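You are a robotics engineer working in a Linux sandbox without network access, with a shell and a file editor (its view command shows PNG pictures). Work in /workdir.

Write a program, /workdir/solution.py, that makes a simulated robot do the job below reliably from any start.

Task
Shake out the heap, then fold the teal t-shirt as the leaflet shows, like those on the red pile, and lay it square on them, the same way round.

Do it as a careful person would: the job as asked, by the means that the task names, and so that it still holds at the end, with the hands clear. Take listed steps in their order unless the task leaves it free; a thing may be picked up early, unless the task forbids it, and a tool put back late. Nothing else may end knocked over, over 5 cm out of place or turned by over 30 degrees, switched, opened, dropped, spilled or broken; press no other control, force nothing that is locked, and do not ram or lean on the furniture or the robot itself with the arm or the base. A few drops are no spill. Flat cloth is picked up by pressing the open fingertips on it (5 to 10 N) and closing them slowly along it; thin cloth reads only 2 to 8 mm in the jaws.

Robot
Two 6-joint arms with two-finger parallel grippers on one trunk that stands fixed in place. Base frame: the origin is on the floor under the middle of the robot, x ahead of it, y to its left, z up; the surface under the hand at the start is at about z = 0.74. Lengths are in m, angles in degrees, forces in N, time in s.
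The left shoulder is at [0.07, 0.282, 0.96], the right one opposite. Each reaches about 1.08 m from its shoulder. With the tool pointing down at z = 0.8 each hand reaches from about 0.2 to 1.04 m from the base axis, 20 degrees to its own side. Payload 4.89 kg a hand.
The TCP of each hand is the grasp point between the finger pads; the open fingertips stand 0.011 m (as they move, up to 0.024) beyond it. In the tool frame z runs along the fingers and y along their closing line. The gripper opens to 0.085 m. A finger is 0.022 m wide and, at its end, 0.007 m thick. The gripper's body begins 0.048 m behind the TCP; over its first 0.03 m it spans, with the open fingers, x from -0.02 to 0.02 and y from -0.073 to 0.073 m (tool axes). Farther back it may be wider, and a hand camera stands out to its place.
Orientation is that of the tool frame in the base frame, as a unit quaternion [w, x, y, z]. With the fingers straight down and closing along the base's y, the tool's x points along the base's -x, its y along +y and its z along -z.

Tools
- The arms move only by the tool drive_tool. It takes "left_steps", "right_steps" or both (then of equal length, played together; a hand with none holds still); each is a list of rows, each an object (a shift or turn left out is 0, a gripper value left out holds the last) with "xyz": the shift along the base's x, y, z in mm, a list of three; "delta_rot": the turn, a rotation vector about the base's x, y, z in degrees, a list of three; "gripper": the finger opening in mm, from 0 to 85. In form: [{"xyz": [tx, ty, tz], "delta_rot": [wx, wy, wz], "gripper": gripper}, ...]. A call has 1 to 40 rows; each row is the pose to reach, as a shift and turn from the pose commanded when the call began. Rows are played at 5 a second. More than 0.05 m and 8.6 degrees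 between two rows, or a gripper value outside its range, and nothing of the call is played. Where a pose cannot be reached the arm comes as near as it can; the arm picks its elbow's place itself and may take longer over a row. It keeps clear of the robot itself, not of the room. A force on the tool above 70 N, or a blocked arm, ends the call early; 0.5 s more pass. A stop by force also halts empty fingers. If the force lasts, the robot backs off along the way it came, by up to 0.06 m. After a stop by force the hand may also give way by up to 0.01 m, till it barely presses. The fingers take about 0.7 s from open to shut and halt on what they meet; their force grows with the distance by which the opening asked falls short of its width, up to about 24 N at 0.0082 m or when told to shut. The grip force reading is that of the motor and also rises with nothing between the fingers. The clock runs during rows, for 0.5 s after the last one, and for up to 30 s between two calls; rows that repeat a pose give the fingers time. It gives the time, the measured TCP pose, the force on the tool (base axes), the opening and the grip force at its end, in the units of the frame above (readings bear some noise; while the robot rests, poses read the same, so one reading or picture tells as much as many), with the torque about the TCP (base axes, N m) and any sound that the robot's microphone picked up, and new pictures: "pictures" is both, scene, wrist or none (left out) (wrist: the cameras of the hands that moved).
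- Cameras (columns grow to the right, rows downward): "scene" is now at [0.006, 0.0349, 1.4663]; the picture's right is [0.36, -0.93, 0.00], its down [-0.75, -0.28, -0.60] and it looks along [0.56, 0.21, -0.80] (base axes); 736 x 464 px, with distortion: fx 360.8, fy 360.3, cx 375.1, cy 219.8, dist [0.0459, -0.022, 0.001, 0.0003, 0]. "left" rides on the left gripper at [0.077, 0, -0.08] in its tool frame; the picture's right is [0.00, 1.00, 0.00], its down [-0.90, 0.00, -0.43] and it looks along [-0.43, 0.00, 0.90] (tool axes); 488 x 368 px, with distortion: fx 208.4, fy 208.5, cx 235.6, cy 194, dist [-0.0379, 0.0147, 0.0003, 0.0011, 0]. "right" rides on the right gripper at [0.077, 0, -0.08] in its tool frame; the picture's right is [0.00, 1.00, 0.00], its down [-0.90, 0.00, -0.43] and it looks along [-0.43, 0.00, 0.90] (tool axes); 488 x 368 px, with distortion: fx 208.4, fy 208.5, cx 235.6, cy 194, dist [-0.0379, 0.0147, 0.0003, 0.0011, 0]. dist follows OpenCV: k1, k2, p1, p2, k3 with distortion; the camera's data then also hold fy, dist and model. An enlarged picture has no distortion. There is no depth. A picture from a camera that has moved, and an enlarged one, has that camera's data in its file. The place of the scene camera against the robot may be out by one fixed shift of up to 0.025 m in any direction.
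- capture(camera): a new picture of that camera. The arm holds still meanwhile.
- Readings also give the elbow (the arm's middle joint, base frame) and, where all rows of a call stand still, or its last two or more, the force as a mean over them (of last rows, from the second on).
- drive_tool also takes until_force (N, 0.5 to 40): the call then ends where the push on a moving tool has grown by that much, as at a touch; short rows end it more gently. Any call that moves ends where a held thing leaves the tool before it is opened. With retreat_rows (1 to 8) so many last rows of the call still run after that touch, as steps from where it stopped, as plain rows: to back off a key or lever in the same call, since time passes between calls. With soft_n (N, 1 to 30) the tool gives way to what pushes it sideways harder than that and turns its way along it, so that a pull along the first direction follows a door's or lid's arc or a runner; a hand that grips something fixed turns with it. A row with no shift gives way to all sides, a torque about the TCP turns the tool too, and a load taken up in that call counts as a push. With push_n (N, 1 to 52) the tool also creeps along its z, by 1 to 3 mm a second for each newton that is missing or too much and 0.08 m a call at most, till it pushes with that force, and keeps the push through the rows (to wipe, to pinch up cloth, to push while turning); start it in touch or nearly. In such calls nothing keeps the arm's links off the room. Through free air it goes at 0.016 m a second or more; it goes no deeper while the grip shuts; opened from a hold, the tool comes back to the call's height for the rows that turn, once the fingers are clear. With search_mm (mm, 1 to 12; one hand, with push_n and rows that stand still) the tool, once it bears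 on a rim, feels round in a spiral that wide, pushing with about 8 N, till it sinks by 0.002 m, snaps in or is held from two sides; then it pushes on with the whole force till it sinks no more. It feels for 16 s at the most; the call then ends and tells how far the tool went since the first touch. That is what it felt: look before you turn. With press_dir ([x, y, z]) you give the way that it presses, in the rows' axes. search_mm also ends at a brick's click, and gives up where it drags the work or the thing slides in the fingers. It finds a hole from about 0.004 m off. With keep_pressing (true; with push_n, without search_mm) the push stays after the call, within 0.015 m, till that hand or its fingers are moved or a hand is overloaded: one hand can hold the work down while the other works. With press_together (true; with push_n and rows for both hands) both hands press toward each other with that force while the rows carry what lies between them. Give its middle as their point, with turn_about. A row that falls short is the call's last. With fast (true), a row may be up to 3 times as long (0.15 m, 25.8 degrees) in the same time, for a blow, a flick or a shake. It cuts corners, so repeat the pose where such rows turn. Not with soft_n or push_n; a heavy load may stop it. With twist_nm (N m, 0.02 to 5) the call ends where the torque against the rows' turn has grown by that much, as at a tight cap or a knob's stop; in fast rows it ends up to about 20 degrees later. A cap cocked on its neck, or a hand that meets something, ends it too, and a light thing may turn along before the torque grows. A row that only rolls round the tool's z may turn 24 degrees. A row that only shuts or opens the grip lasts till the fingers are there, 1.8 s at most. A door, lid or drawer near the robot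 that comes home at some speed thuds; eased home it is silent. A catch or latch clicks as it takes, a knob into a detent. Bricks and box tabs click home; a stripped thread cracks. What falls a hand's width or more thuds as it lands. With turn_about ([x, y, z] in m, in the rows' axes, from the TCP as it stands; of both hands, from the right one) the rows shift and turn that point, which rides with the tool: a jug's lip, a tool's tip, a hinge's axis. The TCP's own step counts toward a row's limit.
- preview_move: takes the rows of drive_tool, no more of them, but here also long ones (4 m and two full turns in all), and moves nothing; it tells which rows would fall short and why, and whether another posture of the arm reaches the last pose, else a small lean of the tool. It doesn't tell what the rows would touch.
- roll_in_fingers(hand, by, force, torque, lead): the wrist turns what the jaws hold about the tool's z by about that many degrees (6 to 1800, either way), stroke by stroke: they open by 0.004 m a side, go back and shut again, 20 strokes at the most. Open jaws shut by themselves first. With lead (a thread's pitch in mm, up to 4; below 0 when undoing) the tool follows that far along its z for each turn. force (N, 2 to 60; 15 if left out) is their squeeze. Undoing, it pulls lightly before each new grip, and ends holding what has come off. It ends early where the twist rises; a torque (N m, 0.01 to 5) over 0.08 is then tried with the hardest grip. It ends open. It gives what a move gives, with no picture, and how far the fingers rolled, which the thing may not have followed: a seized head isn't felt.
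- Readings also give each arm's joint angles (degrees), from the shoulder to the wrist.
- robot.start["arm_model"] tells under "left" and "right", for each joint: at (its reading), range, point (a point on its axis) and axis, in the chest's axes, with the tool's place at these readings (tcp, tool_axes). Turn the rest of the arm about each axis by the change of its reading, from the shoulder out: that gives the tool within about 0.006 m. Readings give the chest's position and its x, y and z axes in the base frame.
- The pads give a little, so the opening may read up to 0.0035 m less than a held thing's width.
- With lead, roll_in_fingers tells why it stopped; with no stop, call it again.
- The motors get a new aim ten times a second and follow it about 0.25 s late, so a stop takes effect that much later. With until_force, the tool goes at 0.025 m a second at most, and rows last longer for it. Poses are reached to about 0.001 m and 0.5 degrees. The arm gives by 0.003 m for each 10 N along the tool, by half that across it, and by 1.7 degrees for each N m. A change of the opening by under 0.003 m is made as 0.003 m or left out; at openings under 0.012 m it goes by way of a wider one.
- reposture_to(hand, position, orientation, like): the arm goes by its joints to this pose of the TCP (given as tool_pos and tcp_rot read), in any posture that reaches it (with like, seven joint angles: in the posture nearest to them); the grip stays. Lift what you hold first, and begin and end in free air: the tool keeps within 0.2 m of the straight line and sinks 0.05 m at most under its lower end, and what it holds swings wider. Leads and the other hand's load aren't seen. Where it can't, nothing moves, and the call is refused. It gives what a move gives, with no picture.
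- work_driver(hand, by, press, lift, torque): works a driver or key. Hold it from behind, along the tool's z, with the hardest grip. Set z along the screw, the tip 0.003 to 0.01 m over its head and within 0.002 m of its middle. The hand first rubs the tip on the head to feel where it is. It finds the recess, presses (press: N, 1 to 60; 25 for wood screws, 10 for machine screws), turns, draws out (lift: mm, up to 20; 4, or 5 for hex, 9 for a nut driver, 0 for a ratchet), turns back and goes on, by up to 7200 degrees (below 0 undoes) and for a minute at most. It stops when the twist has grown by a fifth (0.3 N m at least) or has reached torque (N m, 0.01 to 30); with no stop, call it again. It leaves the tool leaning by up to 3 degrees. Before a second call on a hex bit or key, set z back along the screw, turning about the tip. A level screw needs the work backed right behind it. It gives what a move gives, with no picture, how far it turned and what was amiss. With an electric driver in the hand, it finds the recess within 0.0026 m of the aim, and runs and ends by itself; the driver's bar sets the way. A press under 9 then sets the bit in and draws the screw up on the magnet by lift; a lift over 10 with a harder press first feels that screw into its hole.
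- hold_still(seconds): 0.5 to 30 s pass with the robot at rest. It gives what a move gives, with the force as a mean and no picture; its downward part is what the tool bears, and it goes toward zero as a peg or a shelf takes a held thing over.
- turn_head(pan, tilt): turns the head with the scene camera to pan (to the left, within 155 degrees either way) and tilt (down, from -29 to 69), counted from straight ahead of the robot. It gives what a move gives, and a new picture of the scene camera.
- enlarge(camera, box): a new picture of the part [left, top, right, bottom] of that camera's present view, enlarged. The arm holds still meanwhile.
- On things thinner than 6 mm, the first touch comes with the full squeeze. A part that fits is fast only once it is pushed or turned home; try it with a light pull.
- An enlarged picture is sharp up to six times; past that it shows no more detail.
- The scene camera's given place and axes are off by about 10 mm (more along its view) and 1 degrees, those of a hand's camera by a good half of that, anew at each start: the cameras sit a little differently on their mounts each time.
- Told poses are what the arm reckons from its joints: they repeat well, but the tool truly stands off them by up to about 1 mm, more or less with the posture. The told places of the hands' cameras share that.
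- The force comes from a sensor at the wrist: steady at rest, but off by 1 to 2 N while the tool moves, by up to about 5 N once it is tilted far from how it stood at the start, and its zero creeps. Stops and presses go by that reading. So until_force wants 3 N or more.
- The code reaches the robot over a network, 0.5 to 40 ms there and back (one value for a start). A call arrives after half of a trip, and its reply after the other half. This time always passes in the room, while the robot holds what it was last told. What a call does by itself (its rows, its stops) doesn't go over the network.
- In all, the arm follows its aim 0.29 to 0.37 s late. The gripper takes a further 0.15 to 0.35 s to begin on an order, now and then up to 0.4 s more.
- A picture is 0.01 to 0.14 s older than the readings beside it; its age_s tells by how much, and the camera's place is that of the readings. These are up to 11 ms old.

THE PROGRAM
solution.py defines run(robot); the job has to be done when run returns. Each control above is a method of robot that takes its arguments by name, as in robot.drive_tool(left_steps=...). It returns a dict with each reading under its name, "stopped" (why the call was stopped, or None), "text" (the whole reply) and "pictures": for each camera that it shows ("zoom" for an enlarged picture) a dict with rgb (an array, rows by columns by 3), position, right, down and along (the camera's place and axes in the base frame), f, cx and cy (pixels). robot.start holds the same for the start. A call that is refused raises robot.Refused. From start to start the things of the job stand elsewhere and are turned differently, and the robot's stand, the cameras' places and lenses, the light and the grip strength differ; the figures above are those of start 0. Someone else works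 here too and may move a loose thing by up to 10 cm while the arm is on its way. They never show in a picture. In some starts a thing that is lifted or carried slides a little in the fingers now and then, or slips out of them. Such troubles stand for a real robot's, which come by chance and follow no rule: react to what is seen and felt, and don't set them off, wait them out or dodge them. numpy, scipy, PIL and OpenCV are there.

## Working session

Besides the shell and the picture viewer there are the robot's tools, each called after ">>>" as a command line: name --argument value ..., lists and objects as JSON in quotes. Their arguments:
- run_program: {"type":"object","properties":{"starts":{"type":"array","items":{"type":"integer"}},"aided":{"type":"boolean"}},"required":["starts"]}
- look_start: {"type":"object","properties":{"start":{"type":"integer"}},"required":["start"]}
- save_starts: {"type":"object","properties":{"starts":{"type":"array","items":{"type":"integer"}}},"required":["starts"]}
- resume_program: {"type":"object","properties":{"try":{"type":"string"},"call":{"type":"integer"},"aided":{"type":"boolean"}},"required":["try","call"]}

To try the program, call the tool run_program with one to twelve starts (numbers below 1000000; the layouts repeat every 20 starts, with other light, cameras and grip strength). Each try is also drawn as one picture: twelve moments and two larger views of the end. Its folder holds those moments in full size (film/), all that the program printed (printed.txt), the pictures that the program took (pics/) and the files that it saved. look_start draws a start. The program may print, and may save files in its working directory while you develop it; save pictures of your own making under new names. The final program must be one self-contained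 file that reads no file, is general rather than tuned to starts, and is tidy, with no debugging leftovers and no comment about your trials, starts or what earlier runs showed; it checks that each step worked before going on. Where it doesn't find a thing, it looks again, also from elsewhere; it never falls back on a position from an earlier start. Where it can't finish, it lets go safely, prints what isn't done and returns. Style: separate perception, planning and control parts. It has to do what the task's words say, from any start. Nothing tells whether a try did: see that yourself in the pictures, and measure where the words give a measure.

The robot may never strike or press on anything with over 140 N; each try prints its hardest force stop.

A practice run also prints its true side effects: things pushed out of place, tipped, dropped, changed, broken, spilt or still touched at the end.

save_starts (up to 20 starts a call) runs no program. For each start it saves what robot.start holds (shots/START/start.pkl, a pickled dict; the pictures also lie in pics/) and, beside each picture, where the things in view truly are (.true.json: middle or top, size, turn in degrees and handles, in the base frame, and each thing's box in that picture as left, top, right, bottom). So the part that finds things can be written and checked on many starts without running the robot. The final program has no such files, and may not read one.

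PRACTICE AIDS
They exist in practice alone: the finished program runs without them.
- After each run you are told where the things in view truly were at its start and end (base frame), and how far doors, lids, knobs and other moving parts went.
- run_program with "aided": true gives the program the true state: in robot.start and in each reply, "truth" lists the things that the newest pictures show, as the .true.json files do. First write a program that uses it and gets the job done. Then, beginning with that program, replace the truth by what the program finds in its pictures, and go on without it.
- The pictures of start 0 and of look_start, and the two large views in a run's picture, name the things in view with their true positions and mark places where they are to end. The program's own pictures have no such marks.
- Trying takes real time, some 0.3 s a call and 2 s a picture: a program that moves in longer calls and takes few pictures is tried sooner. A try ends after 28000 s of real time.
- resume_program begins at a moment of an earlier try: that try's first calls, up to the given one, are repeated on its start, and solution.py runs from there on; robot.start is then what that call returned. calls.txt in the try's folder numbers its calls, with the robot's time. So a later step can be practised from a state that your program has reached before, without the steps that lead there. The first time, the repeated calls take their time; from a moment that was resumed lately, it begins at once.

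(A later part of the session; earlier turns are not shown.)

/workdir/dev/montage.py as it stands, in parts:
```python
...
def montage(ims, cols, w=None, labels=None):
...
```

```bash
cd /workdir && python dev/flow.py 021 140,142,144,147,149,151,155,158,160,162,164,171 | cut -c1-1500; python dev/t14.py 021
```

```text
140 ENDS@12 corn@62 HEM@80 ([] 10 T[-1]) fold_side@112 ([1] 12 T[-1]) fold_side@135 draw_right@135 ([1] 13 T[-1]) fold_side@144 ([1,-1] 17) fold_hem@162 stroke_hem@174 (pk 0.239x0.171 beyond 0.003 crease 0.000 True) swing_round@179 (pk 0.245x0.168 beyond 0.003 crease 0.000 True) (pk 0.245x0.168 beyond 0.003 crease 0.000 True) scoop_up@197 inspect@255 end@255

142 ENDS@10 corn@52 corn@70 HEM@95 ([] 17) fold_side@130 ([1] 20) fold_side@150 ([1,-1] 19) fold_hem@169 stroke_hem@185 (pk 0.246x0.177 beyond 0.007 crease 0.023 True) stroke_hem@192 (pk 0.239x0.180 beyond 0.007 crease 0.000 True) swing_round@200 (pk 0.244x0.179 beyond 0.007 crease 0.000 True) (pk 0.244x0.179 beyond 0.005 crease 0.000 True) scoop_up@218 inspect@280 end@280

144 ENDS@11 corn@59 corn@75 HEM@101 ([] 15) fold_side@136 ([1] 11) fold_side@160 draw_right@160 ([1] 12) fold_side@170 ([1,-1] 12) fold_hem@191 stroke_hem@208 (pk 0.248x0.173 beyond 0.005 crease 0.018 True) stroke_hem@214 (pk 0.247x0.174 beyond 0.005 crease 0.000 True) swing_round@221 (pk 0.253x0.173 beyond 0.004 crease 0.000 True) (pk 0.253x0.172 beyond 0.005 crease 0.000 True) scoop_up@238 inspect@300 end@300

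147 ENDS@10 corn@56 HEMC@73 HEM@73 SLEEVES@107 corn@107 HEMC@132 HEM@132 ([] 35 T[-1]) SLEEVES@168 corn@168 corn@191 ENDS@215 corn@261 corn@278 HEM@302 ([] 18 T[1,-1]) SLEEVES@333 corn@333 HEM@356 ([] 16) fold_side@389 ([-1] 19) fold_side@410 end@420

149 ENDS@10 corn@58 corn@77 HEM@103 ([] 14 T[-1]) fold_side@139 ([1] 16) fold_side@161 ([1,-1] 13) fold_hem@182 stroke_hem@199 (pk 0.239x0.185 beyond 0.009 crease 0.000 True) swing_round@206 (pk 0.244x0.185 beyond 0.008 crease 0.001 True) (pk 0.244x0.185 beyond 0.006 crease 0.001 True) scoop_up@224 inspect@269 end@269

151 ENDS@14 corn@65 corn@83 HEM@109 ([] 23 T[-1]) SLEEVES@141 corn@141 ([] 33 T[1,-1]) HEM@164 ([] 17 T[-1]) fold_side@200 ([1] 14 T[-1]) fold_side@221 draw_right@221 ([1] 14) fold_side@231 ([1,-1] 10) fold_hem@252 stroke_hem@279 (pk 0.246x0.175 beyond 0.007 crease 0.035 True) stroke_hem@285 (pk 0.245x0.175 beyond 0.007 crease 0.029 True) swing_round@292 (pk 0.251x0.174 beyond 0.005 crease 0.015 True) (pk 0.251x0.174 beyond 0.005 crease 0.016 True) scoop_up@310 inspect@407 end@407

155 ENDS@13 corn@58 HEM@76 ([] 13 T[-1]) fold_side@112 ([1] 12 T[-1]) fold_side@134 draw_right@134 ([1] 12) fold_side@143 ([1,-1] 13) fold_hem@164 stroke_hem@180 (pk 0.250x0.179 beyond 0.005 crease 0.028 True) stroke_hem@186 (pk 0.249x0.180 beyond 0.005 crease 0.016 True) swing_round@193 (pk 0.252x0.181 beyond 0.005 crease 0.001 True) (pk 0.253x0.181 beyond 0.005 crease 0.001 True) scoop_up@210 inspect@253 end@253

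158 ENDS@12 corn@59 HEM@76 ([] 10) fold_side@107 ([1] 12) fold_side@129 ([1,-1] 12) fold_hem@151 stroke_hem@165 (pk 0.246x0.181 beyond 0.005 crease 0.000 True) swing_round@171 (pk 0.252x0.180 beyond 0.007 crease 0.000 True) (pk 0.251x0.180 beyond 0.007 crease 0.000 True) scoop_up@188 inspect@288 end@288

160 ENDS@11 corn@58 HEM@75 ([] 12 T[-1]) fold_side@106 ([1] 10 T[-1]) fold_side@127 draw_right@127 ([1] 10) fold_side@138 ([1,-1] 8) fold_hem@155 stroke_hem@168 (pk 0.248x0.179 beyond 0.007 crease 0.017 True) swing_round@174 (pk 0.253x0.179 beyond 0.006 crease 0.001 True) (pk 0.253x0.179 beyond 0.005 crease 0.001 True) scoop_up@192 inspect@252 end@252

162 ENDS@14 corn@58 corn@78 HEM@105 ([] 15 T[1,-1]) SLEEVES@140 corn@140 ([] 20 T[1,-1]) HEM@165 ([] 13 T[1,-1]) SLEEVES@199 corn@199 HEM@226 ([] 11 T[1,-1]) HEM@262 ([] 12 T[1,-1]) HEM@299 ([] 19 T[1,-1]) ENDS@330 corn@373 corn@391 HEM@418 end@420

164 ENDS@10 corn@57 HEM@73 ([] 14) fold_side@106 ([1] 12) fold_side@128 draw_right@128 ([1] 13) fold_side@138 ([1,-1] 7) fold_hem@158 stroke_hem@175 (pk 0.247x0.188 beyond 0.004 crease 0.001 True) swing_round@182 (pk 0.250x0.187 beyond 0.004 crease 0.000 True) (pk 0.250x0.187 beyond 0.004 crease 0.000 True) scoop_up@198 inspect@276 end@276

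171 ENDS@20 corn@65 corn@82 HEM@104 ([] 13 T[1,-1]) SLEEVES@141 corn@141 HEM@164 ([] 14 T[1,-1]) SLEEVES@197 corn@197 HEM@224 ([] 14 T[1]) HEM@259 ([] 22 T[1,-1]) HEM@291 ([] 25 T[1,-1]) HEM@323 ([] 29 T[1,-1]) HEM@363 ([] 32 T[1,-1]) HEM@395 end@422

140  off 20 size 221x162 ang   4.8 beyond [5. 7.] bare [5. 0.] collar mid 2 span 91 fill 0.94 print 0.161 top 0.815 
142  off 17 size 203x181 ang  -3.5 beyond [6. 7.] bare [0. 0.] collar mid 1 span 86 fill 0.95 print 0.148 top 0.821 
144  off 11 size 220x173 ang  -1.0 beyond [6. 6.] bare [0. 0.] collar mid 0 span 90 fill 0.95 print 0.139 top 0.824 
149  off 14 size 222x197 ang  -2.2 beyond [6. 5.] bare [1. 1.] collar mid -5 span 87 fill 0.93 print 0.132 top 0.819 
151  off  6 size 221x183 ang   2.5 beyond [3. 4.] bare [0. 0.] collar mid -3 span 82 fill 0.94 print 0.148 top 0.817 
155  off 10 size 224x190 ang  -0.2 beyond [2. 2.] bare [0. 1.] collar mid 0 span 124 fill 0.92 print 0.135 top 0.823 
158  off  7 size 217x184 ang   0.5 beyond [4. 5.] bare [0. 0.] collar mid 8 span 78 fill 0.93 print 0.140 top 0.823 
160  off  6 size 227x185 ang  -0.5 beyond [7. 7.] bare [2. 1.] collar mid 7 span 96 fill 0.92 print 0.143 top 0.815 
164  off  5 size 218x190 ang  -0.2 beyond [4. 4.] bare [0. 0.] collar mid 5 span 88 fill 0.95 print 0.146 top 0.821 
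```

View /workdir/v/a.png

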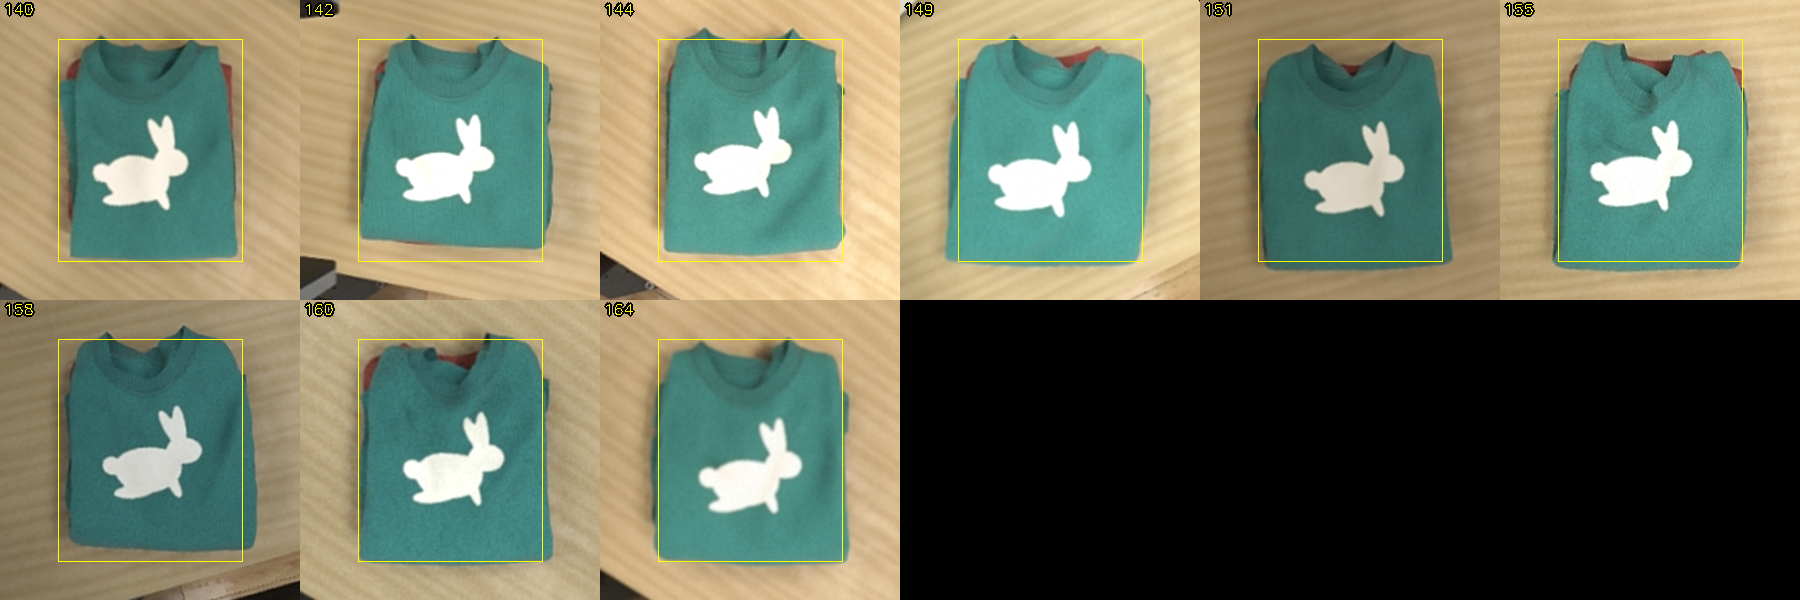

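```bash
cd /workdir && cat dev/all.py; python dev/all.py 021 230 162,171 8 && ls runs/021_start162/*.jpg | wc -l
```

```text
import sys,glob,cv2,numpy as np,os
sys.path.insert(0,'dev'); from montage import montage
# usage: all.py run width starts cols [skip tags]
run,w,starts,cols=sys.argv[1],int(sys.argv[2]),sys.argv[3].split(','),int(sys.argv[4]); skip=sys.argv[5].split(',') if len(sys.argv)>5 else []
ims=[];lab=[]
for s in starts:
    for f in sorted(glob.glob(f'runs/{run}_start{s}/s[0-9]*_*.jpg')):
        t=os.path.basename(f)[1:-4]
        if t.split('_')[1] in skip: continue
        im=cv2.imread(f); h=max(im.shape[:2]); sq=np.zeros((h,h,3),np.uint8); sq[:im.shape[0],:im.shape[1]]=im
        ims.append(sq); lab.append(f'{s} {t}')
    while len(ims)%cols: ims.append(np.zeros((10,10,3),np.uint8)); lab.append('')
cv2.imwrite('v/a.png',montage(ims,cols,w,lab))
27
```

View /workdir/v/a.png

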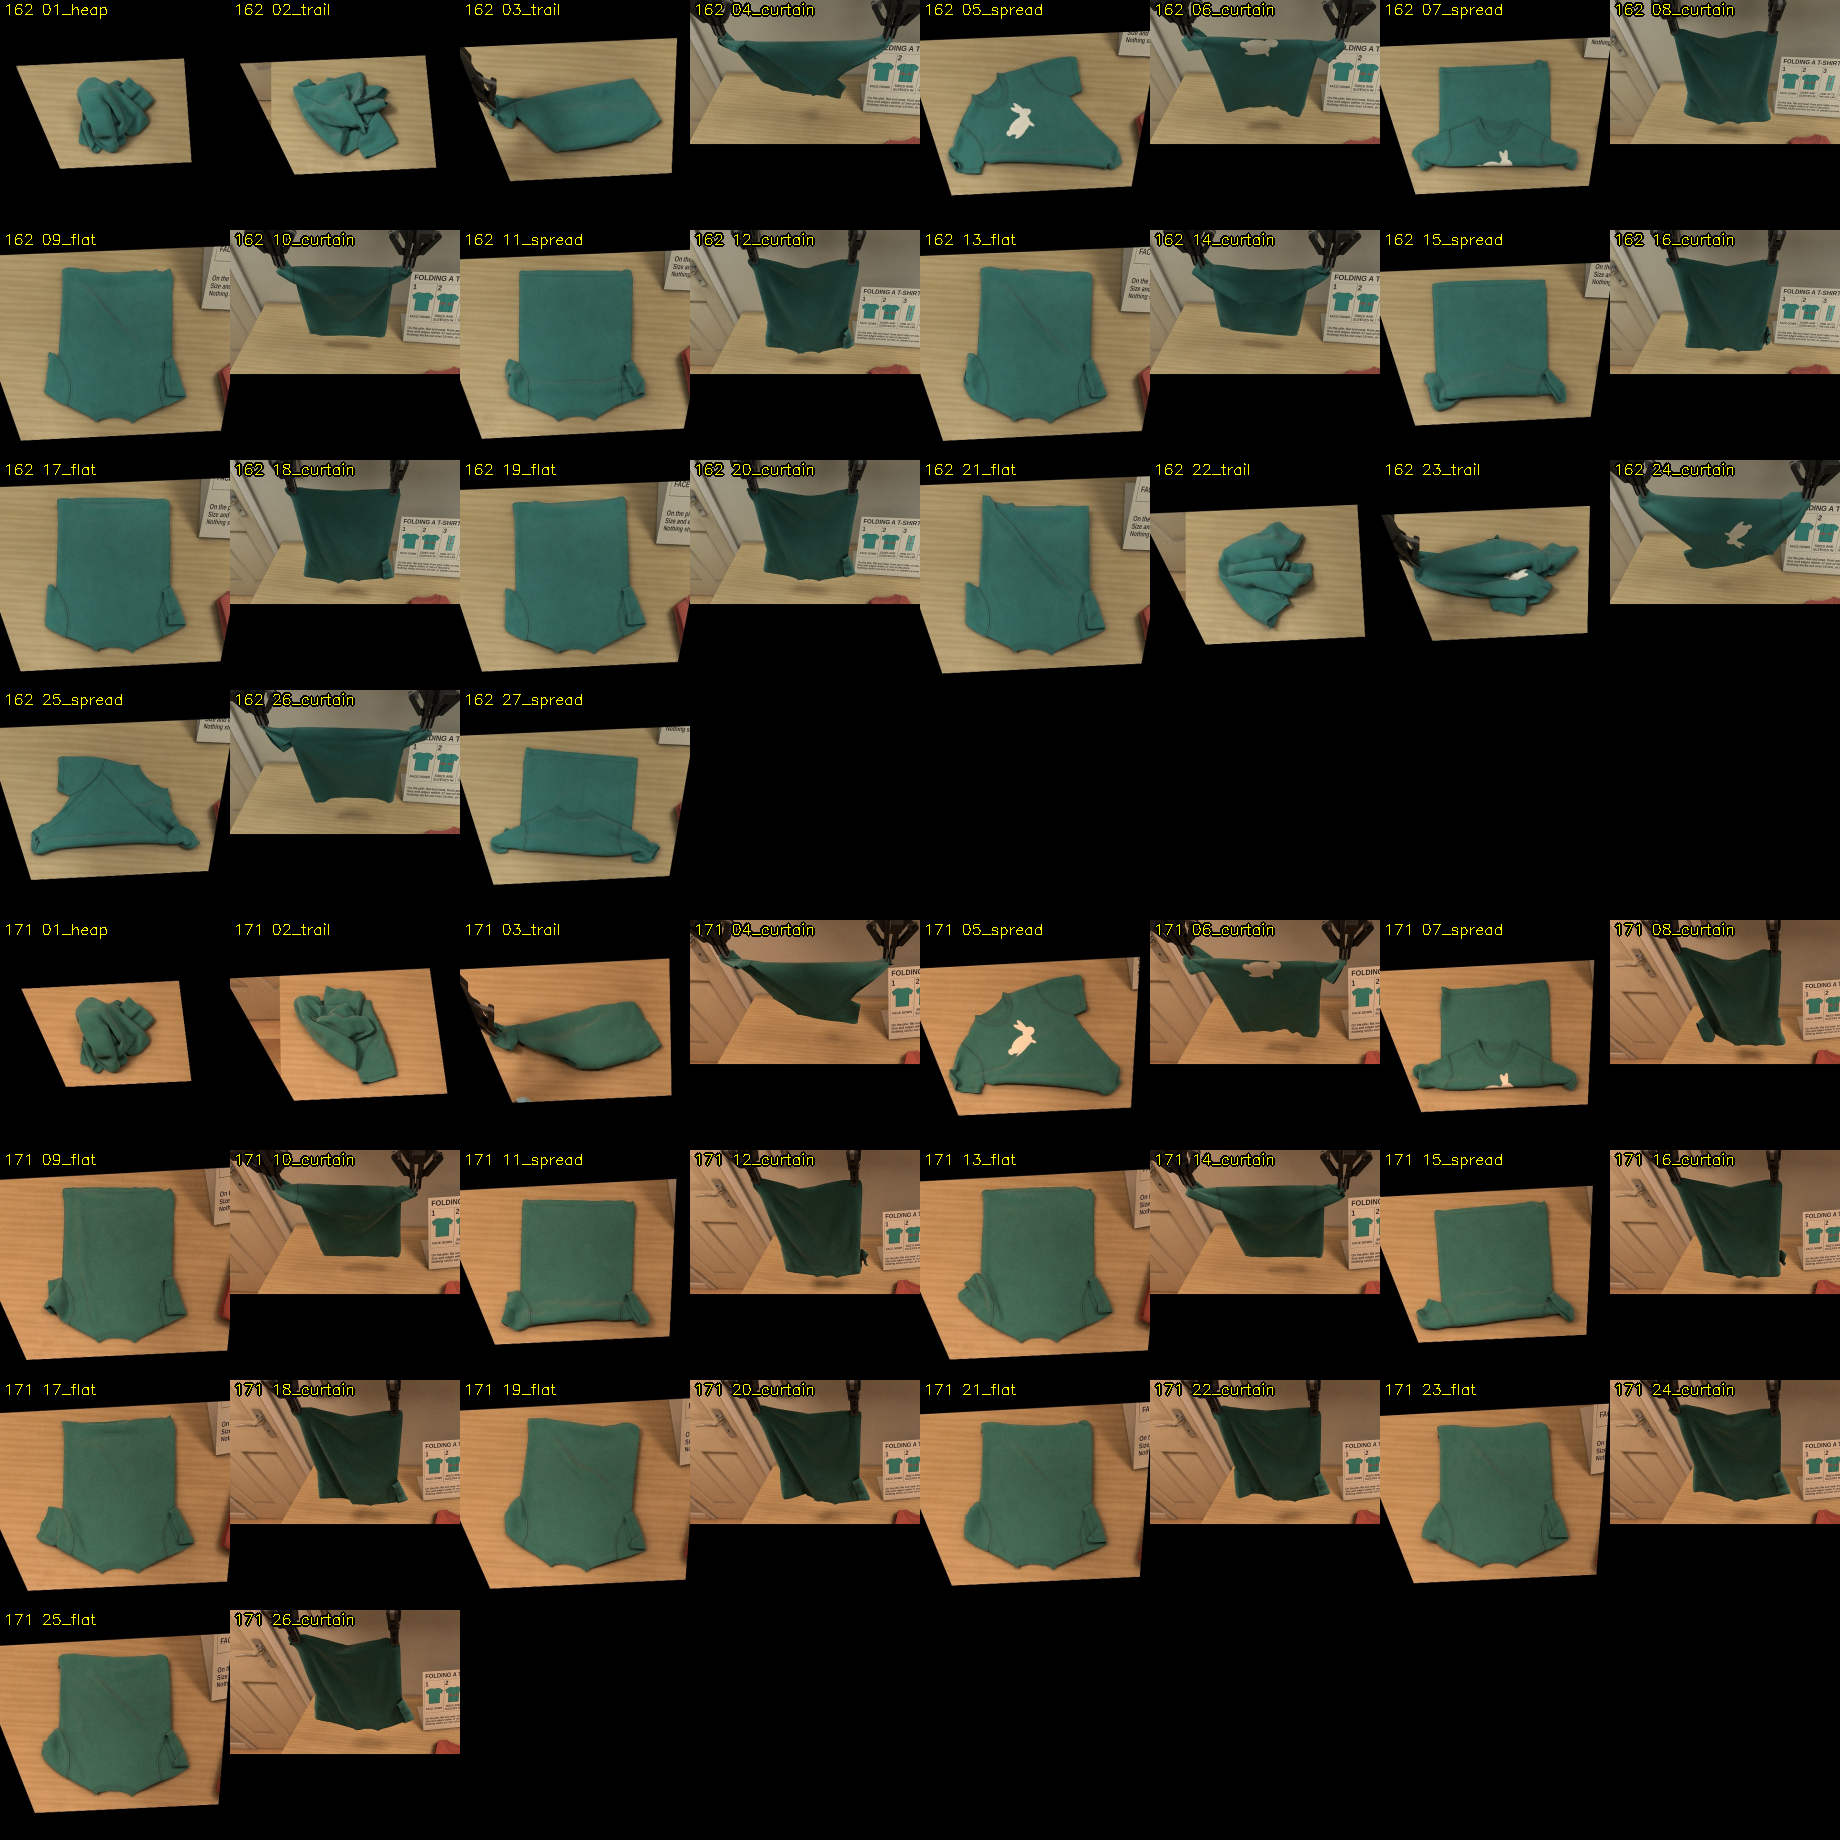

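```bash
cd /workdir && cat dev/sheet.py | head -30; python - <<'E'
import cv2,sys,glob,numpy as np
sys.path.insert(0,'dev'); from montage import montage
ims=[];lab=[]
for s,ns in ((162,(7,9,11,13,15,17)),(171,(7,9,11,13,15,17))):
    for n in ns:
        f=glob.glob(f'runs/021_start{s}/s{n:02d}_*.jpg')[0]; im=cv2.imread(f); ims.append(im[200:440,230:470]); lab.append(f'{s} {n}')
    for n in ns:
        f=glob.glob(f'runs/021_start{s}/s{n:02d}_*.jpg')[0]; im=cv2.imread(f); ims.append(im[200:440,10:250]); lab.append(f'{s} {n}')
cv2.imwrite('v/b.png',montage(ims,6,310,lab))
E
python dev/all.py 021 230 147 8
```

```text
import sys,glob,cv2,numpy as np,os
sys.path.insert(0,'dev'); from montage import montage
# usage: sheet.py run width starts tags   (tag or tag:k for the k-th of that tag, -1 last)
run,w,starts,tags=sys.argv[1],int(sys.argv[2]),sys.argv[3].split(','),sys.argv[4].split(',')
ims=[];lab=[]
for s in starts:
    for t in tags:
        name,_,k=t.partition(':'); fs=sorted(glob.glob(f'runs/{run}_start{s}/s*_{name}.jpg'))
        try: im=cv2.imread(fs[int(k or -1)])
        except IndexError: im=np.zeros((10,10,3),np.uint8)
        h=max(im.shape[:2]); sq=np.zeros((h,h,3),np.uint8); sq[:im.shape[0],:im.shape[1]]=im
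        ims.append(sq); lab.append(f'{s} {t}')
cols=int(sys.argv[5]) if len(sys.argv)>5 else len(tags)
if os.path.exists('v/a.png'): os.remove('v/a.png')
cv2.imwrite('v/a.png',montage(ims,cols,w,lab))
```

View /workdir/v/b.png

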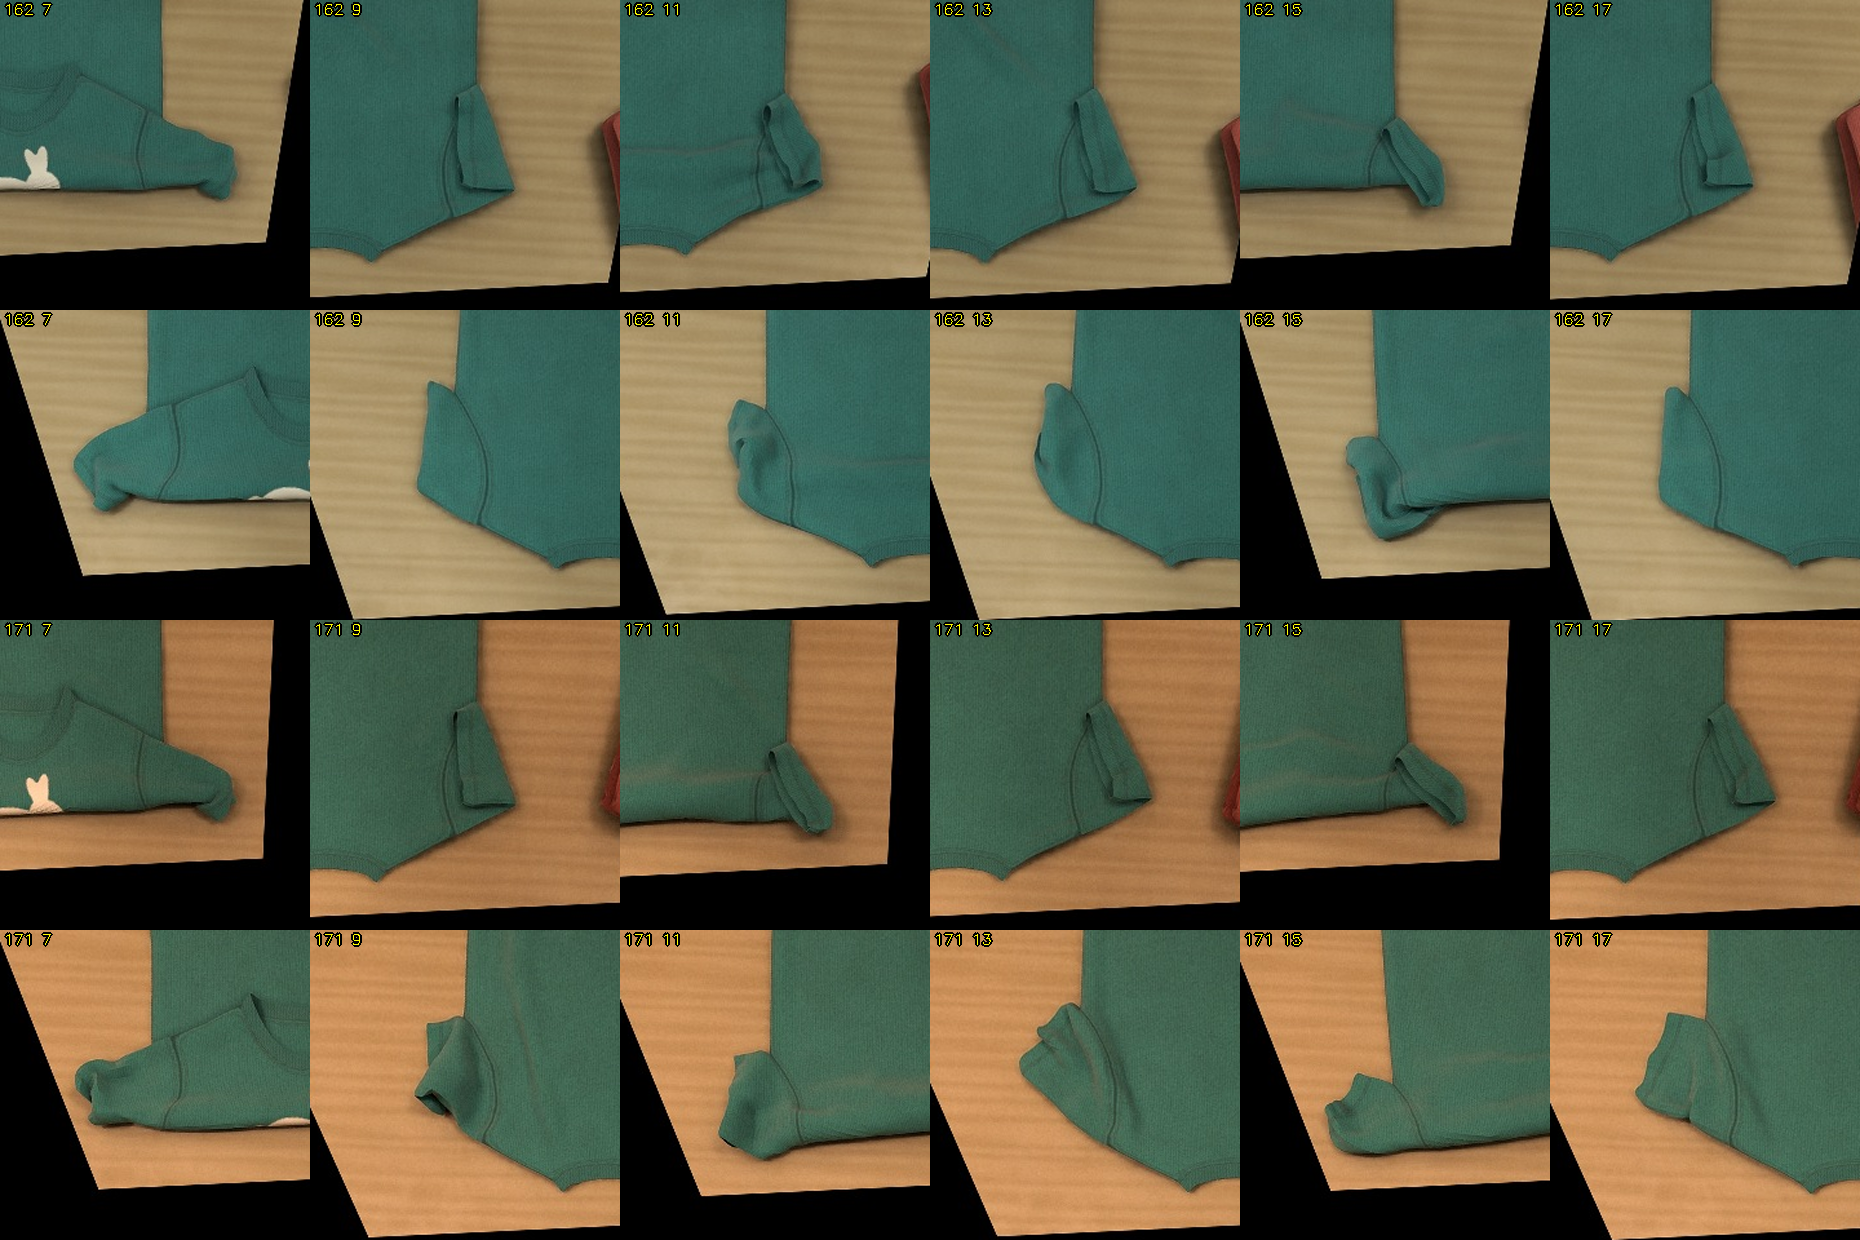

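View /workdir/v/a.png

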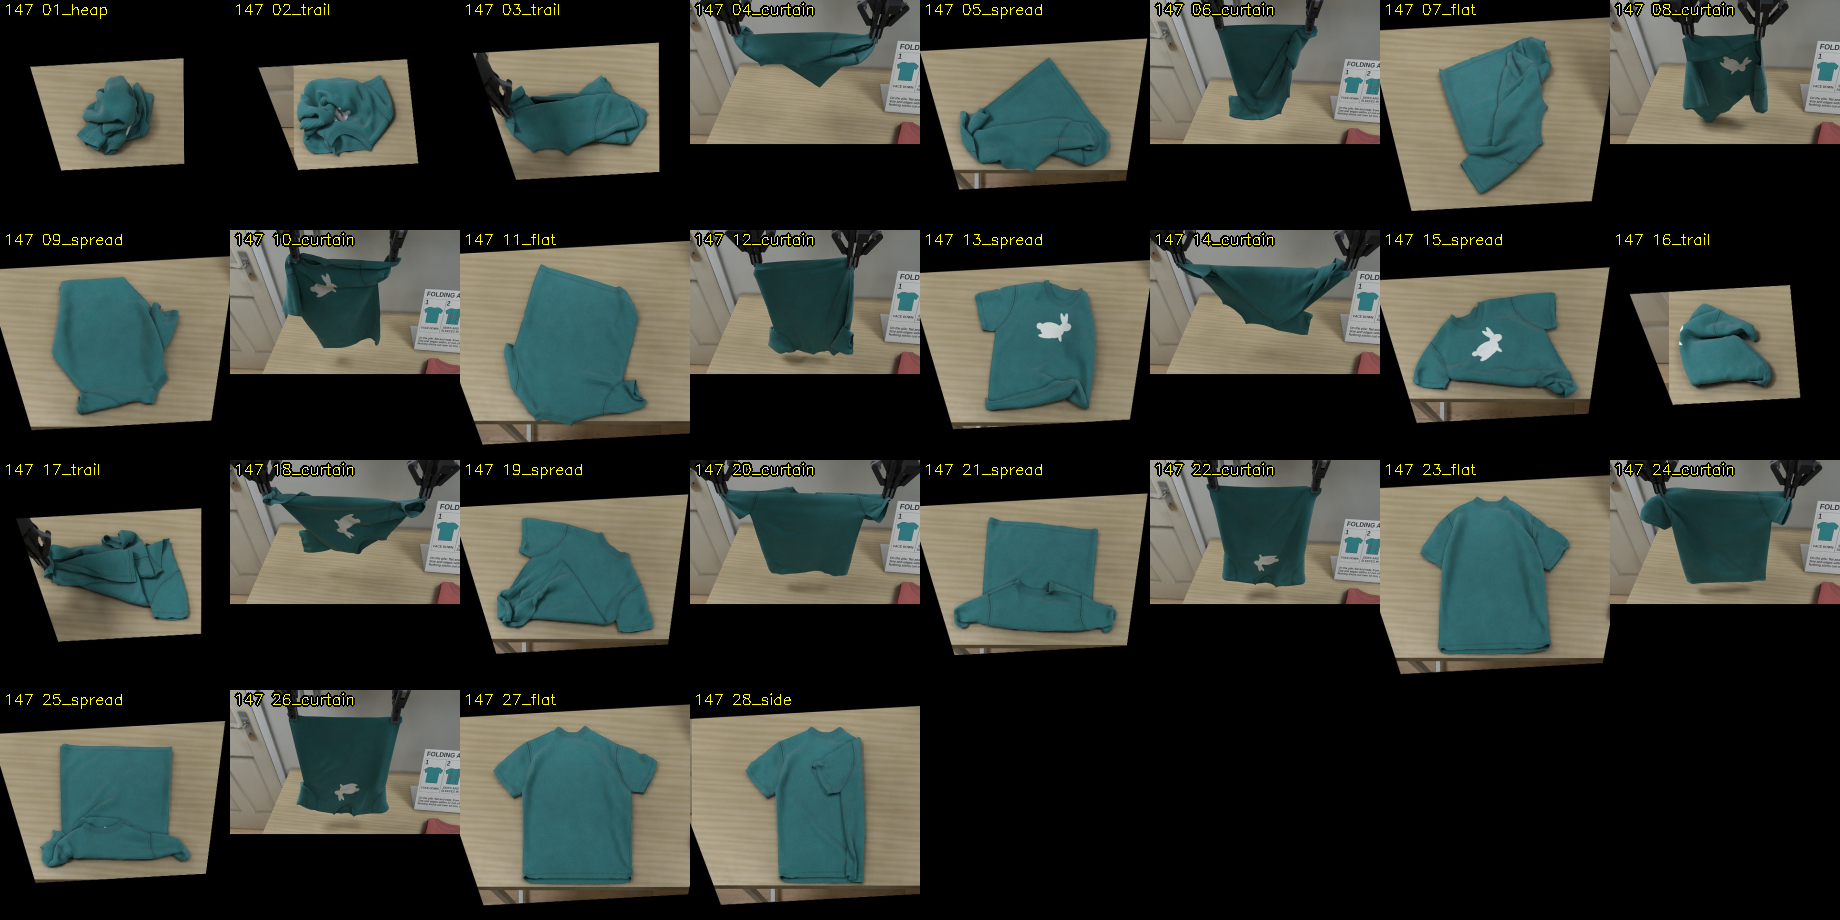

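```bash
cd /workdir && for r in 015 016 017 019 020; do ss=$(ls runs | grep "^${r}_" | sed 's/.*start//' | tr '\n' ',' | sed 's/,$//'); echo "== $r"; python dev/flow.py $r $ss 2>/dev/null | grep -E 'T\[(1|1,-1|-1)\]\) fold_side' | cut -c1-900; done
```

```text
== 015
== 016
== 017
== 019
62 ENDS@13 corn@59 corn@82 HEM@98 ([] 16 T[-1]) fold_side@127 ([1] 14 T[-1]) fold_side@148 draw_right@148 ([1] 15) fold_side@156 ([1,-1] 11) fold_hem@178 stroke_hem@197 (pk 0.234x0.187 beyond 0.005 crease 0.004 True) swing_round@203 (pk 0.240x0.189 beyond 0.005 crease 0.005 True) (pk 0.240x0.189 beyond 0.005 crease 0.006 True) scoop_up@220 inspect@267 <<the shirt did not lie square on the pile>> let_go@267 ENDS@270 <<no end of the shirt was in reach>> let_go@291 ENDS@296 <<the shirt was not in the fingers after a grip on the>> let_go@304 ENDS@308 corn@360 HEM@376 end@386
67 ENDS@13 corn@56 HEM@73 <<the shirt was not in the fingers after a pinch>> let_go@112 corn@124 HEM@141 HEM@172 <<the shirt was not in the fingers after a pinch>> let_go@184 HEM@190 ([] 18 T[1,-1]) HEM@221 ([] 13 T[1,-1]) HEM@247 ([] 12 T[1,-1]) HEM@276 ([] 12 T[1,-1]) fold_side@302 ([1] 13 T[-1]) fold_side@322 draw_right@322 ([1] 14 T[-1]) fold_side@331 ([1,-1] 12) fold_hem@348 stroke_hem@369 (pk 0.240x0.194 beyond 0.008 crease 0.022 True) stroke_hem@375 end@381
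69 ENDS@13 <<the shirt was not in the fingers after a pinch>> let_go@46 ENDS@50 corn@102 corn@127 HEM@143 <<the shirt was not in the fingers after a pinch>> let_go@160 ENDS@165 corn@215 HEM@232 ([] 11 T[1,-1]) HEM@259 ([] 12 T[1,-1]) fold_side@290 ([1] 15 T[-1]) fold_side@309 draw_right@309 ([1] 15 T[-1]) fold_side@318 ([1,-1] 13) fold_hem@337 stroke_hem@360 (pk 0.231x0.186 beyond 0.006 crease 0.000 True) swing_round@367 (pk 0.236x0.186 beyond 0.006 crease 0.000 True) end@380
78 ENDS@11 corn@53 HEM@69 ([] 12 T[-1]) fold_side@101 ([1] 11 T[-1]) fold_side@122 draw_right@122 ([1] 11 T[-1]) fold_side@131 ([1,-1] 18) fold_hem@152 stroke_hem@165 (pk 0.236x0.178 beyond 0.005 crease 0.000 True) swing_round@171 (pk 0.242x0.178 beyond 0.007 crease 0.000 True) (pk 0.242x0.179 beyond 0.007 crease 0.000 True) scoop_up@189 inspect@242 <<the shirt did not lie square on the pile>> let_go@242 ENDS@243 <<no end of the shirt was in reach>> let_go@267 <<a hand did not get where it had to go>> let_go@274 ENDS@277 <<the shirt was not in the fingers after a pinch>> let_go@324 corn@339 corn@365 end@380
82 ENDS@12 corn@56 corn@78 HEM@96 <<the shirt was not in the fingers after a pinch>> let_go@107 <<the shirt was not in the fingers after a pinch>> let_go@125 corn@140 HEM@156 ([] 15 T[-1]) fold_side@181 ([1] 12 T[-1]) fold_side@202 draw_right@202 ([1] 12) fold_side@210 ([1,-1] 10) fold_hem@232 stroke_hem@248 (pk 0.244x0.186 beyond 0.004 crease 0.000 True) swing_round@255 (pk 0.247x0.187 beyond 0.004 crease 0.020 True) stroke_hem@264 (pk 0.244x0.188 beyond 0.006 crease 0.000 True) (pk 0.244x0.188 beyond 0.006 crease 0.000 True) scoop_up@278 inspect@332 <<the shirt did not lie square on the pile>> let_go@332 ENDS@335 <<a hand did not get where it had to go>> let_go@357 ENDS@361 <<the shirt was not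 in the fingers after a grip on the>> let_go@372 ENDS@376 end@383
== 020
100 ENDS@11 corn@53 HEM@70 ([] 10 T[-1]) fold_side@96 ([1] 9 T[-1]) fold_side@117 draw_right@117 ([1] 13) fold_side@127 ([1,-1] 10) fold_hem@144 stroke_hem@167 (pk 0.241x0.187 beyond 0.008 crease 0.026 True) stroke_hem@174 (pk 0.237x0.189 beyond 0.006 crease 0.016 True) stroke_hem@182 (pk 0.212x0.189 beyond 0.006 crease 0.000 True) swing_round@189 (pk 0.244x0.185 beyond 0.007 crease 0.016 True) (pk 0.245x0.185 beyond 0.007 crease 0.016 True) scoop_up@207 LEANT inspect@304 end@304
102 ENDS@12 corn@57 corn@82 HEM@99 ([] 12 T[-1]) fold_side@131 ([1] 12) fold_side@151 ([1,-1] 14) fold_hem@172 stroke_hem@189 (pk 0.249x0.191 beyond 0.006 crease 0.037 True) stroke_hem@196 (pk 0.247x0.193 beyond 0.004 crease 0.019 True) stroke_hem@205 (pk 0.245x0.193 beyond 0.005 crease 0.008 True) swing_round@213 (pk 0.250x0.192 beyond 0.008 crease 0.036 False) ENDS@223 corn@271 HEMC@288 corn@325 HEM@342 ([] 23 T[1,-1]) HEM@372 end@400
104 ENDS@11 corn@54 corn@79 HEM@97 ([] 14 T[-1]) fold_side@126 ([1] 8 T[-1]) fold_side@147 draw_right@147 ([1] 11) fold_side@157 ([1,-1] 9) fold_hem@178 stroke_hem@197 (pk 0.226x0.191 beyond 0.005 crease 0.005 True) swing_round@203 (pk 0.228x0.192 beyond 0.007 crease 0.005 True) (pk 0.228x0.192 beyond 0.007 crease 0.005 True) scoop_up@220 inspect@281 <<the shirt did not lie square on the pile>> let_go@281 ENDS@284 corn@337 corn@364 HEM@384 end@402
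107 ENDS@10 corn@55 HEMC@71 corn@109 corn@134 HEM@152 ([] 13 T[-1]) fold_side@179 ([1] 10 T[-1]) fold_side@199 draw_right@199 ([1] 11) fold_side@209 ([1,-1] 14) fold_hem@231 stroke_hem@247 (pk 0.245x0.195 beyond 0.004 crease 0.006 True) swing_round@254 (pk 0.246x0.196 beyond 0.003 crease 0.008 True) (pk 0.246x0.196 beyond 0.003 crease 0.007 True) scoop_up@270 inspect@333 end@333
111 ENDS@10 corn@58 corn@82 HEM@100 ([] 14 T[-1]) fold_side@132 ([1] 13 T[-1]) fold_side@149 draw_right@149 ([1] 16) fold_side@158 ([1,-1] 13) fold_hem@180 stroke_hem@192 (pk 0.248x0.195 beyond 0.004 crease 0.034 True) stroke_hem@199 (pk 0.247x0.195 beyond 0.005 crease 0.002 True) swing_round@208 (pk 0.251x0.193 beyond 0.005 crease 0.036 True) stroke_hem@220 (pk 0.251x0.193 beyond 0.005 crease 0.022 True) (pk 0.251x0.193 beyond 0.006 crease 0.023 True) scoop_up@233 inspect@279 end@279
115 ENDS@10 corn@56 ENDS@74 corn@125 corn@150 HEM@169 ([] 25) HEM@200 ([] 19 T[-1]) corn@242 HEM@258 ([] 22) HEM@288 ([] 16 T[1,-1]) fold_side@315 ([-1] 12 T[1]) fold_side@335 draw_right@335 ([-1] 16) fold_side@344 ([-1,1] 29) ENDS@365 end@400
118 ENDS@13 corn@57 HEM@74 ([] 15 T[-1]) fold_side@103 ([1] 15) fold_side@125 ([1,-1] 13) fold_hem@146 stroke_hem@160 (pk 0.232x0.193 beyond 0.011 crease 0.000 True) swing_round@166 (pk 0.238x0.192 beyond 0.009 crease 0.004 True) (pk 0.238x0.192 beyond 0.009 crease 0.005 True) scoop_up@183 inspect@246 end@246
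120 ENDS@12 corn@57 HEM@74 ([] 16 T[1]) HEM@105 ([] 16 T[1]) fold_side@135 ([1] 16) fold_side@157 draw_right@157 ([1] 15) fold_side@165 ([1,-1] 18) fold_hem@188 stroke_hem@210 (pk 0.241x0.182 beyond 0.007 crease 0.003 True) swing_round@217 (pk 0.244x0.183 beyond 0.007 crease 0.021 True) stroke_hem@228 (pk 0.237x0.185 beyond 0.005 crease 0.000 True) swing_round@236 (pk 0.238x0.185 beyond 0.005 crease 0.000 True) (pk 0.238x0.185 beyond 0.005 crease 0.000 True) scoop_up@251 inspect@346 <<the shirt did not lie square on the pile>> let_go@346 ENDS@347 <<a hand did not get where it had to go>> let_go@384 corn@395 end@401
127 ENDS@12 corn@56 HEMC@73 corn@107 HEM@124 ([] 15 T[-1]) fold_side@155 ([1] 12 T[-1]) fold_side@176 draw_right@176 ([1] 15) fold_side@186 ([1,-1] 10) fold_hem@207 stroke_hem@224 (pk 0.255x0.185 beyond 0.008 crease 0.051 True) stroke_hem@231 (pk 0.249x0.189 beyond 0.008 crease 0.001 True) swing_round@238 (pk 0.254x0.192 beyond 0.006 crease 0.044 True) stroke_hem@248 (pk 0.253x0.193 beyond 0.006 crease 0.035 True) (pk 0.254x0.193 beyond 0.006 crease 0.034 True) scoop_up@262 inspect@306 end@306
131 ENDS@12 corn@63 corn@87 HEM@104 ([] 12 T[-1]) fold_side@136 ([1] 32 T[-1]) HEMC@159 ENDS@191 corn@240 corn@266 HEMC@282 corn@321 HEMC@337 corn@378 HEMC@394 end@404
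```

```bash
cd /workdir && python - <<'E'
import cv2,sys,glob,numpy as np,os
sys.path.insert(0,'dev'); from montage import montage
ims=[];lab=[]
for r,s in (('019',67),('019',69),('020',115),('020',120),('020',131)):
    fs=sorted(glob.glob(f'runs/{r}_start{s}/s[0-9]*_*.jpg'))
    k=[i for i,f in enumerate(fs) if f.endswith('_side.jpg')][0]
    sel=fs[k-1:k+6]
    for f in sel+[None]*(7-len(sel)):
        im=cv2.imread(f) if f else np.zeros((10,10,3),np.uint8); h=max(im.shape[:2]); sq=np.zeros((h,h,3),np.uint8); sq[:im.shape[0],:im.shape[1]]=im
        ims.append(sq); lab.append(f'{s} {os.path.basename(f or "")[:-4]}')
cv2.imwrite('v/a.png',montage(ims,7,280,lab))
E
```

```text
(no output)
```

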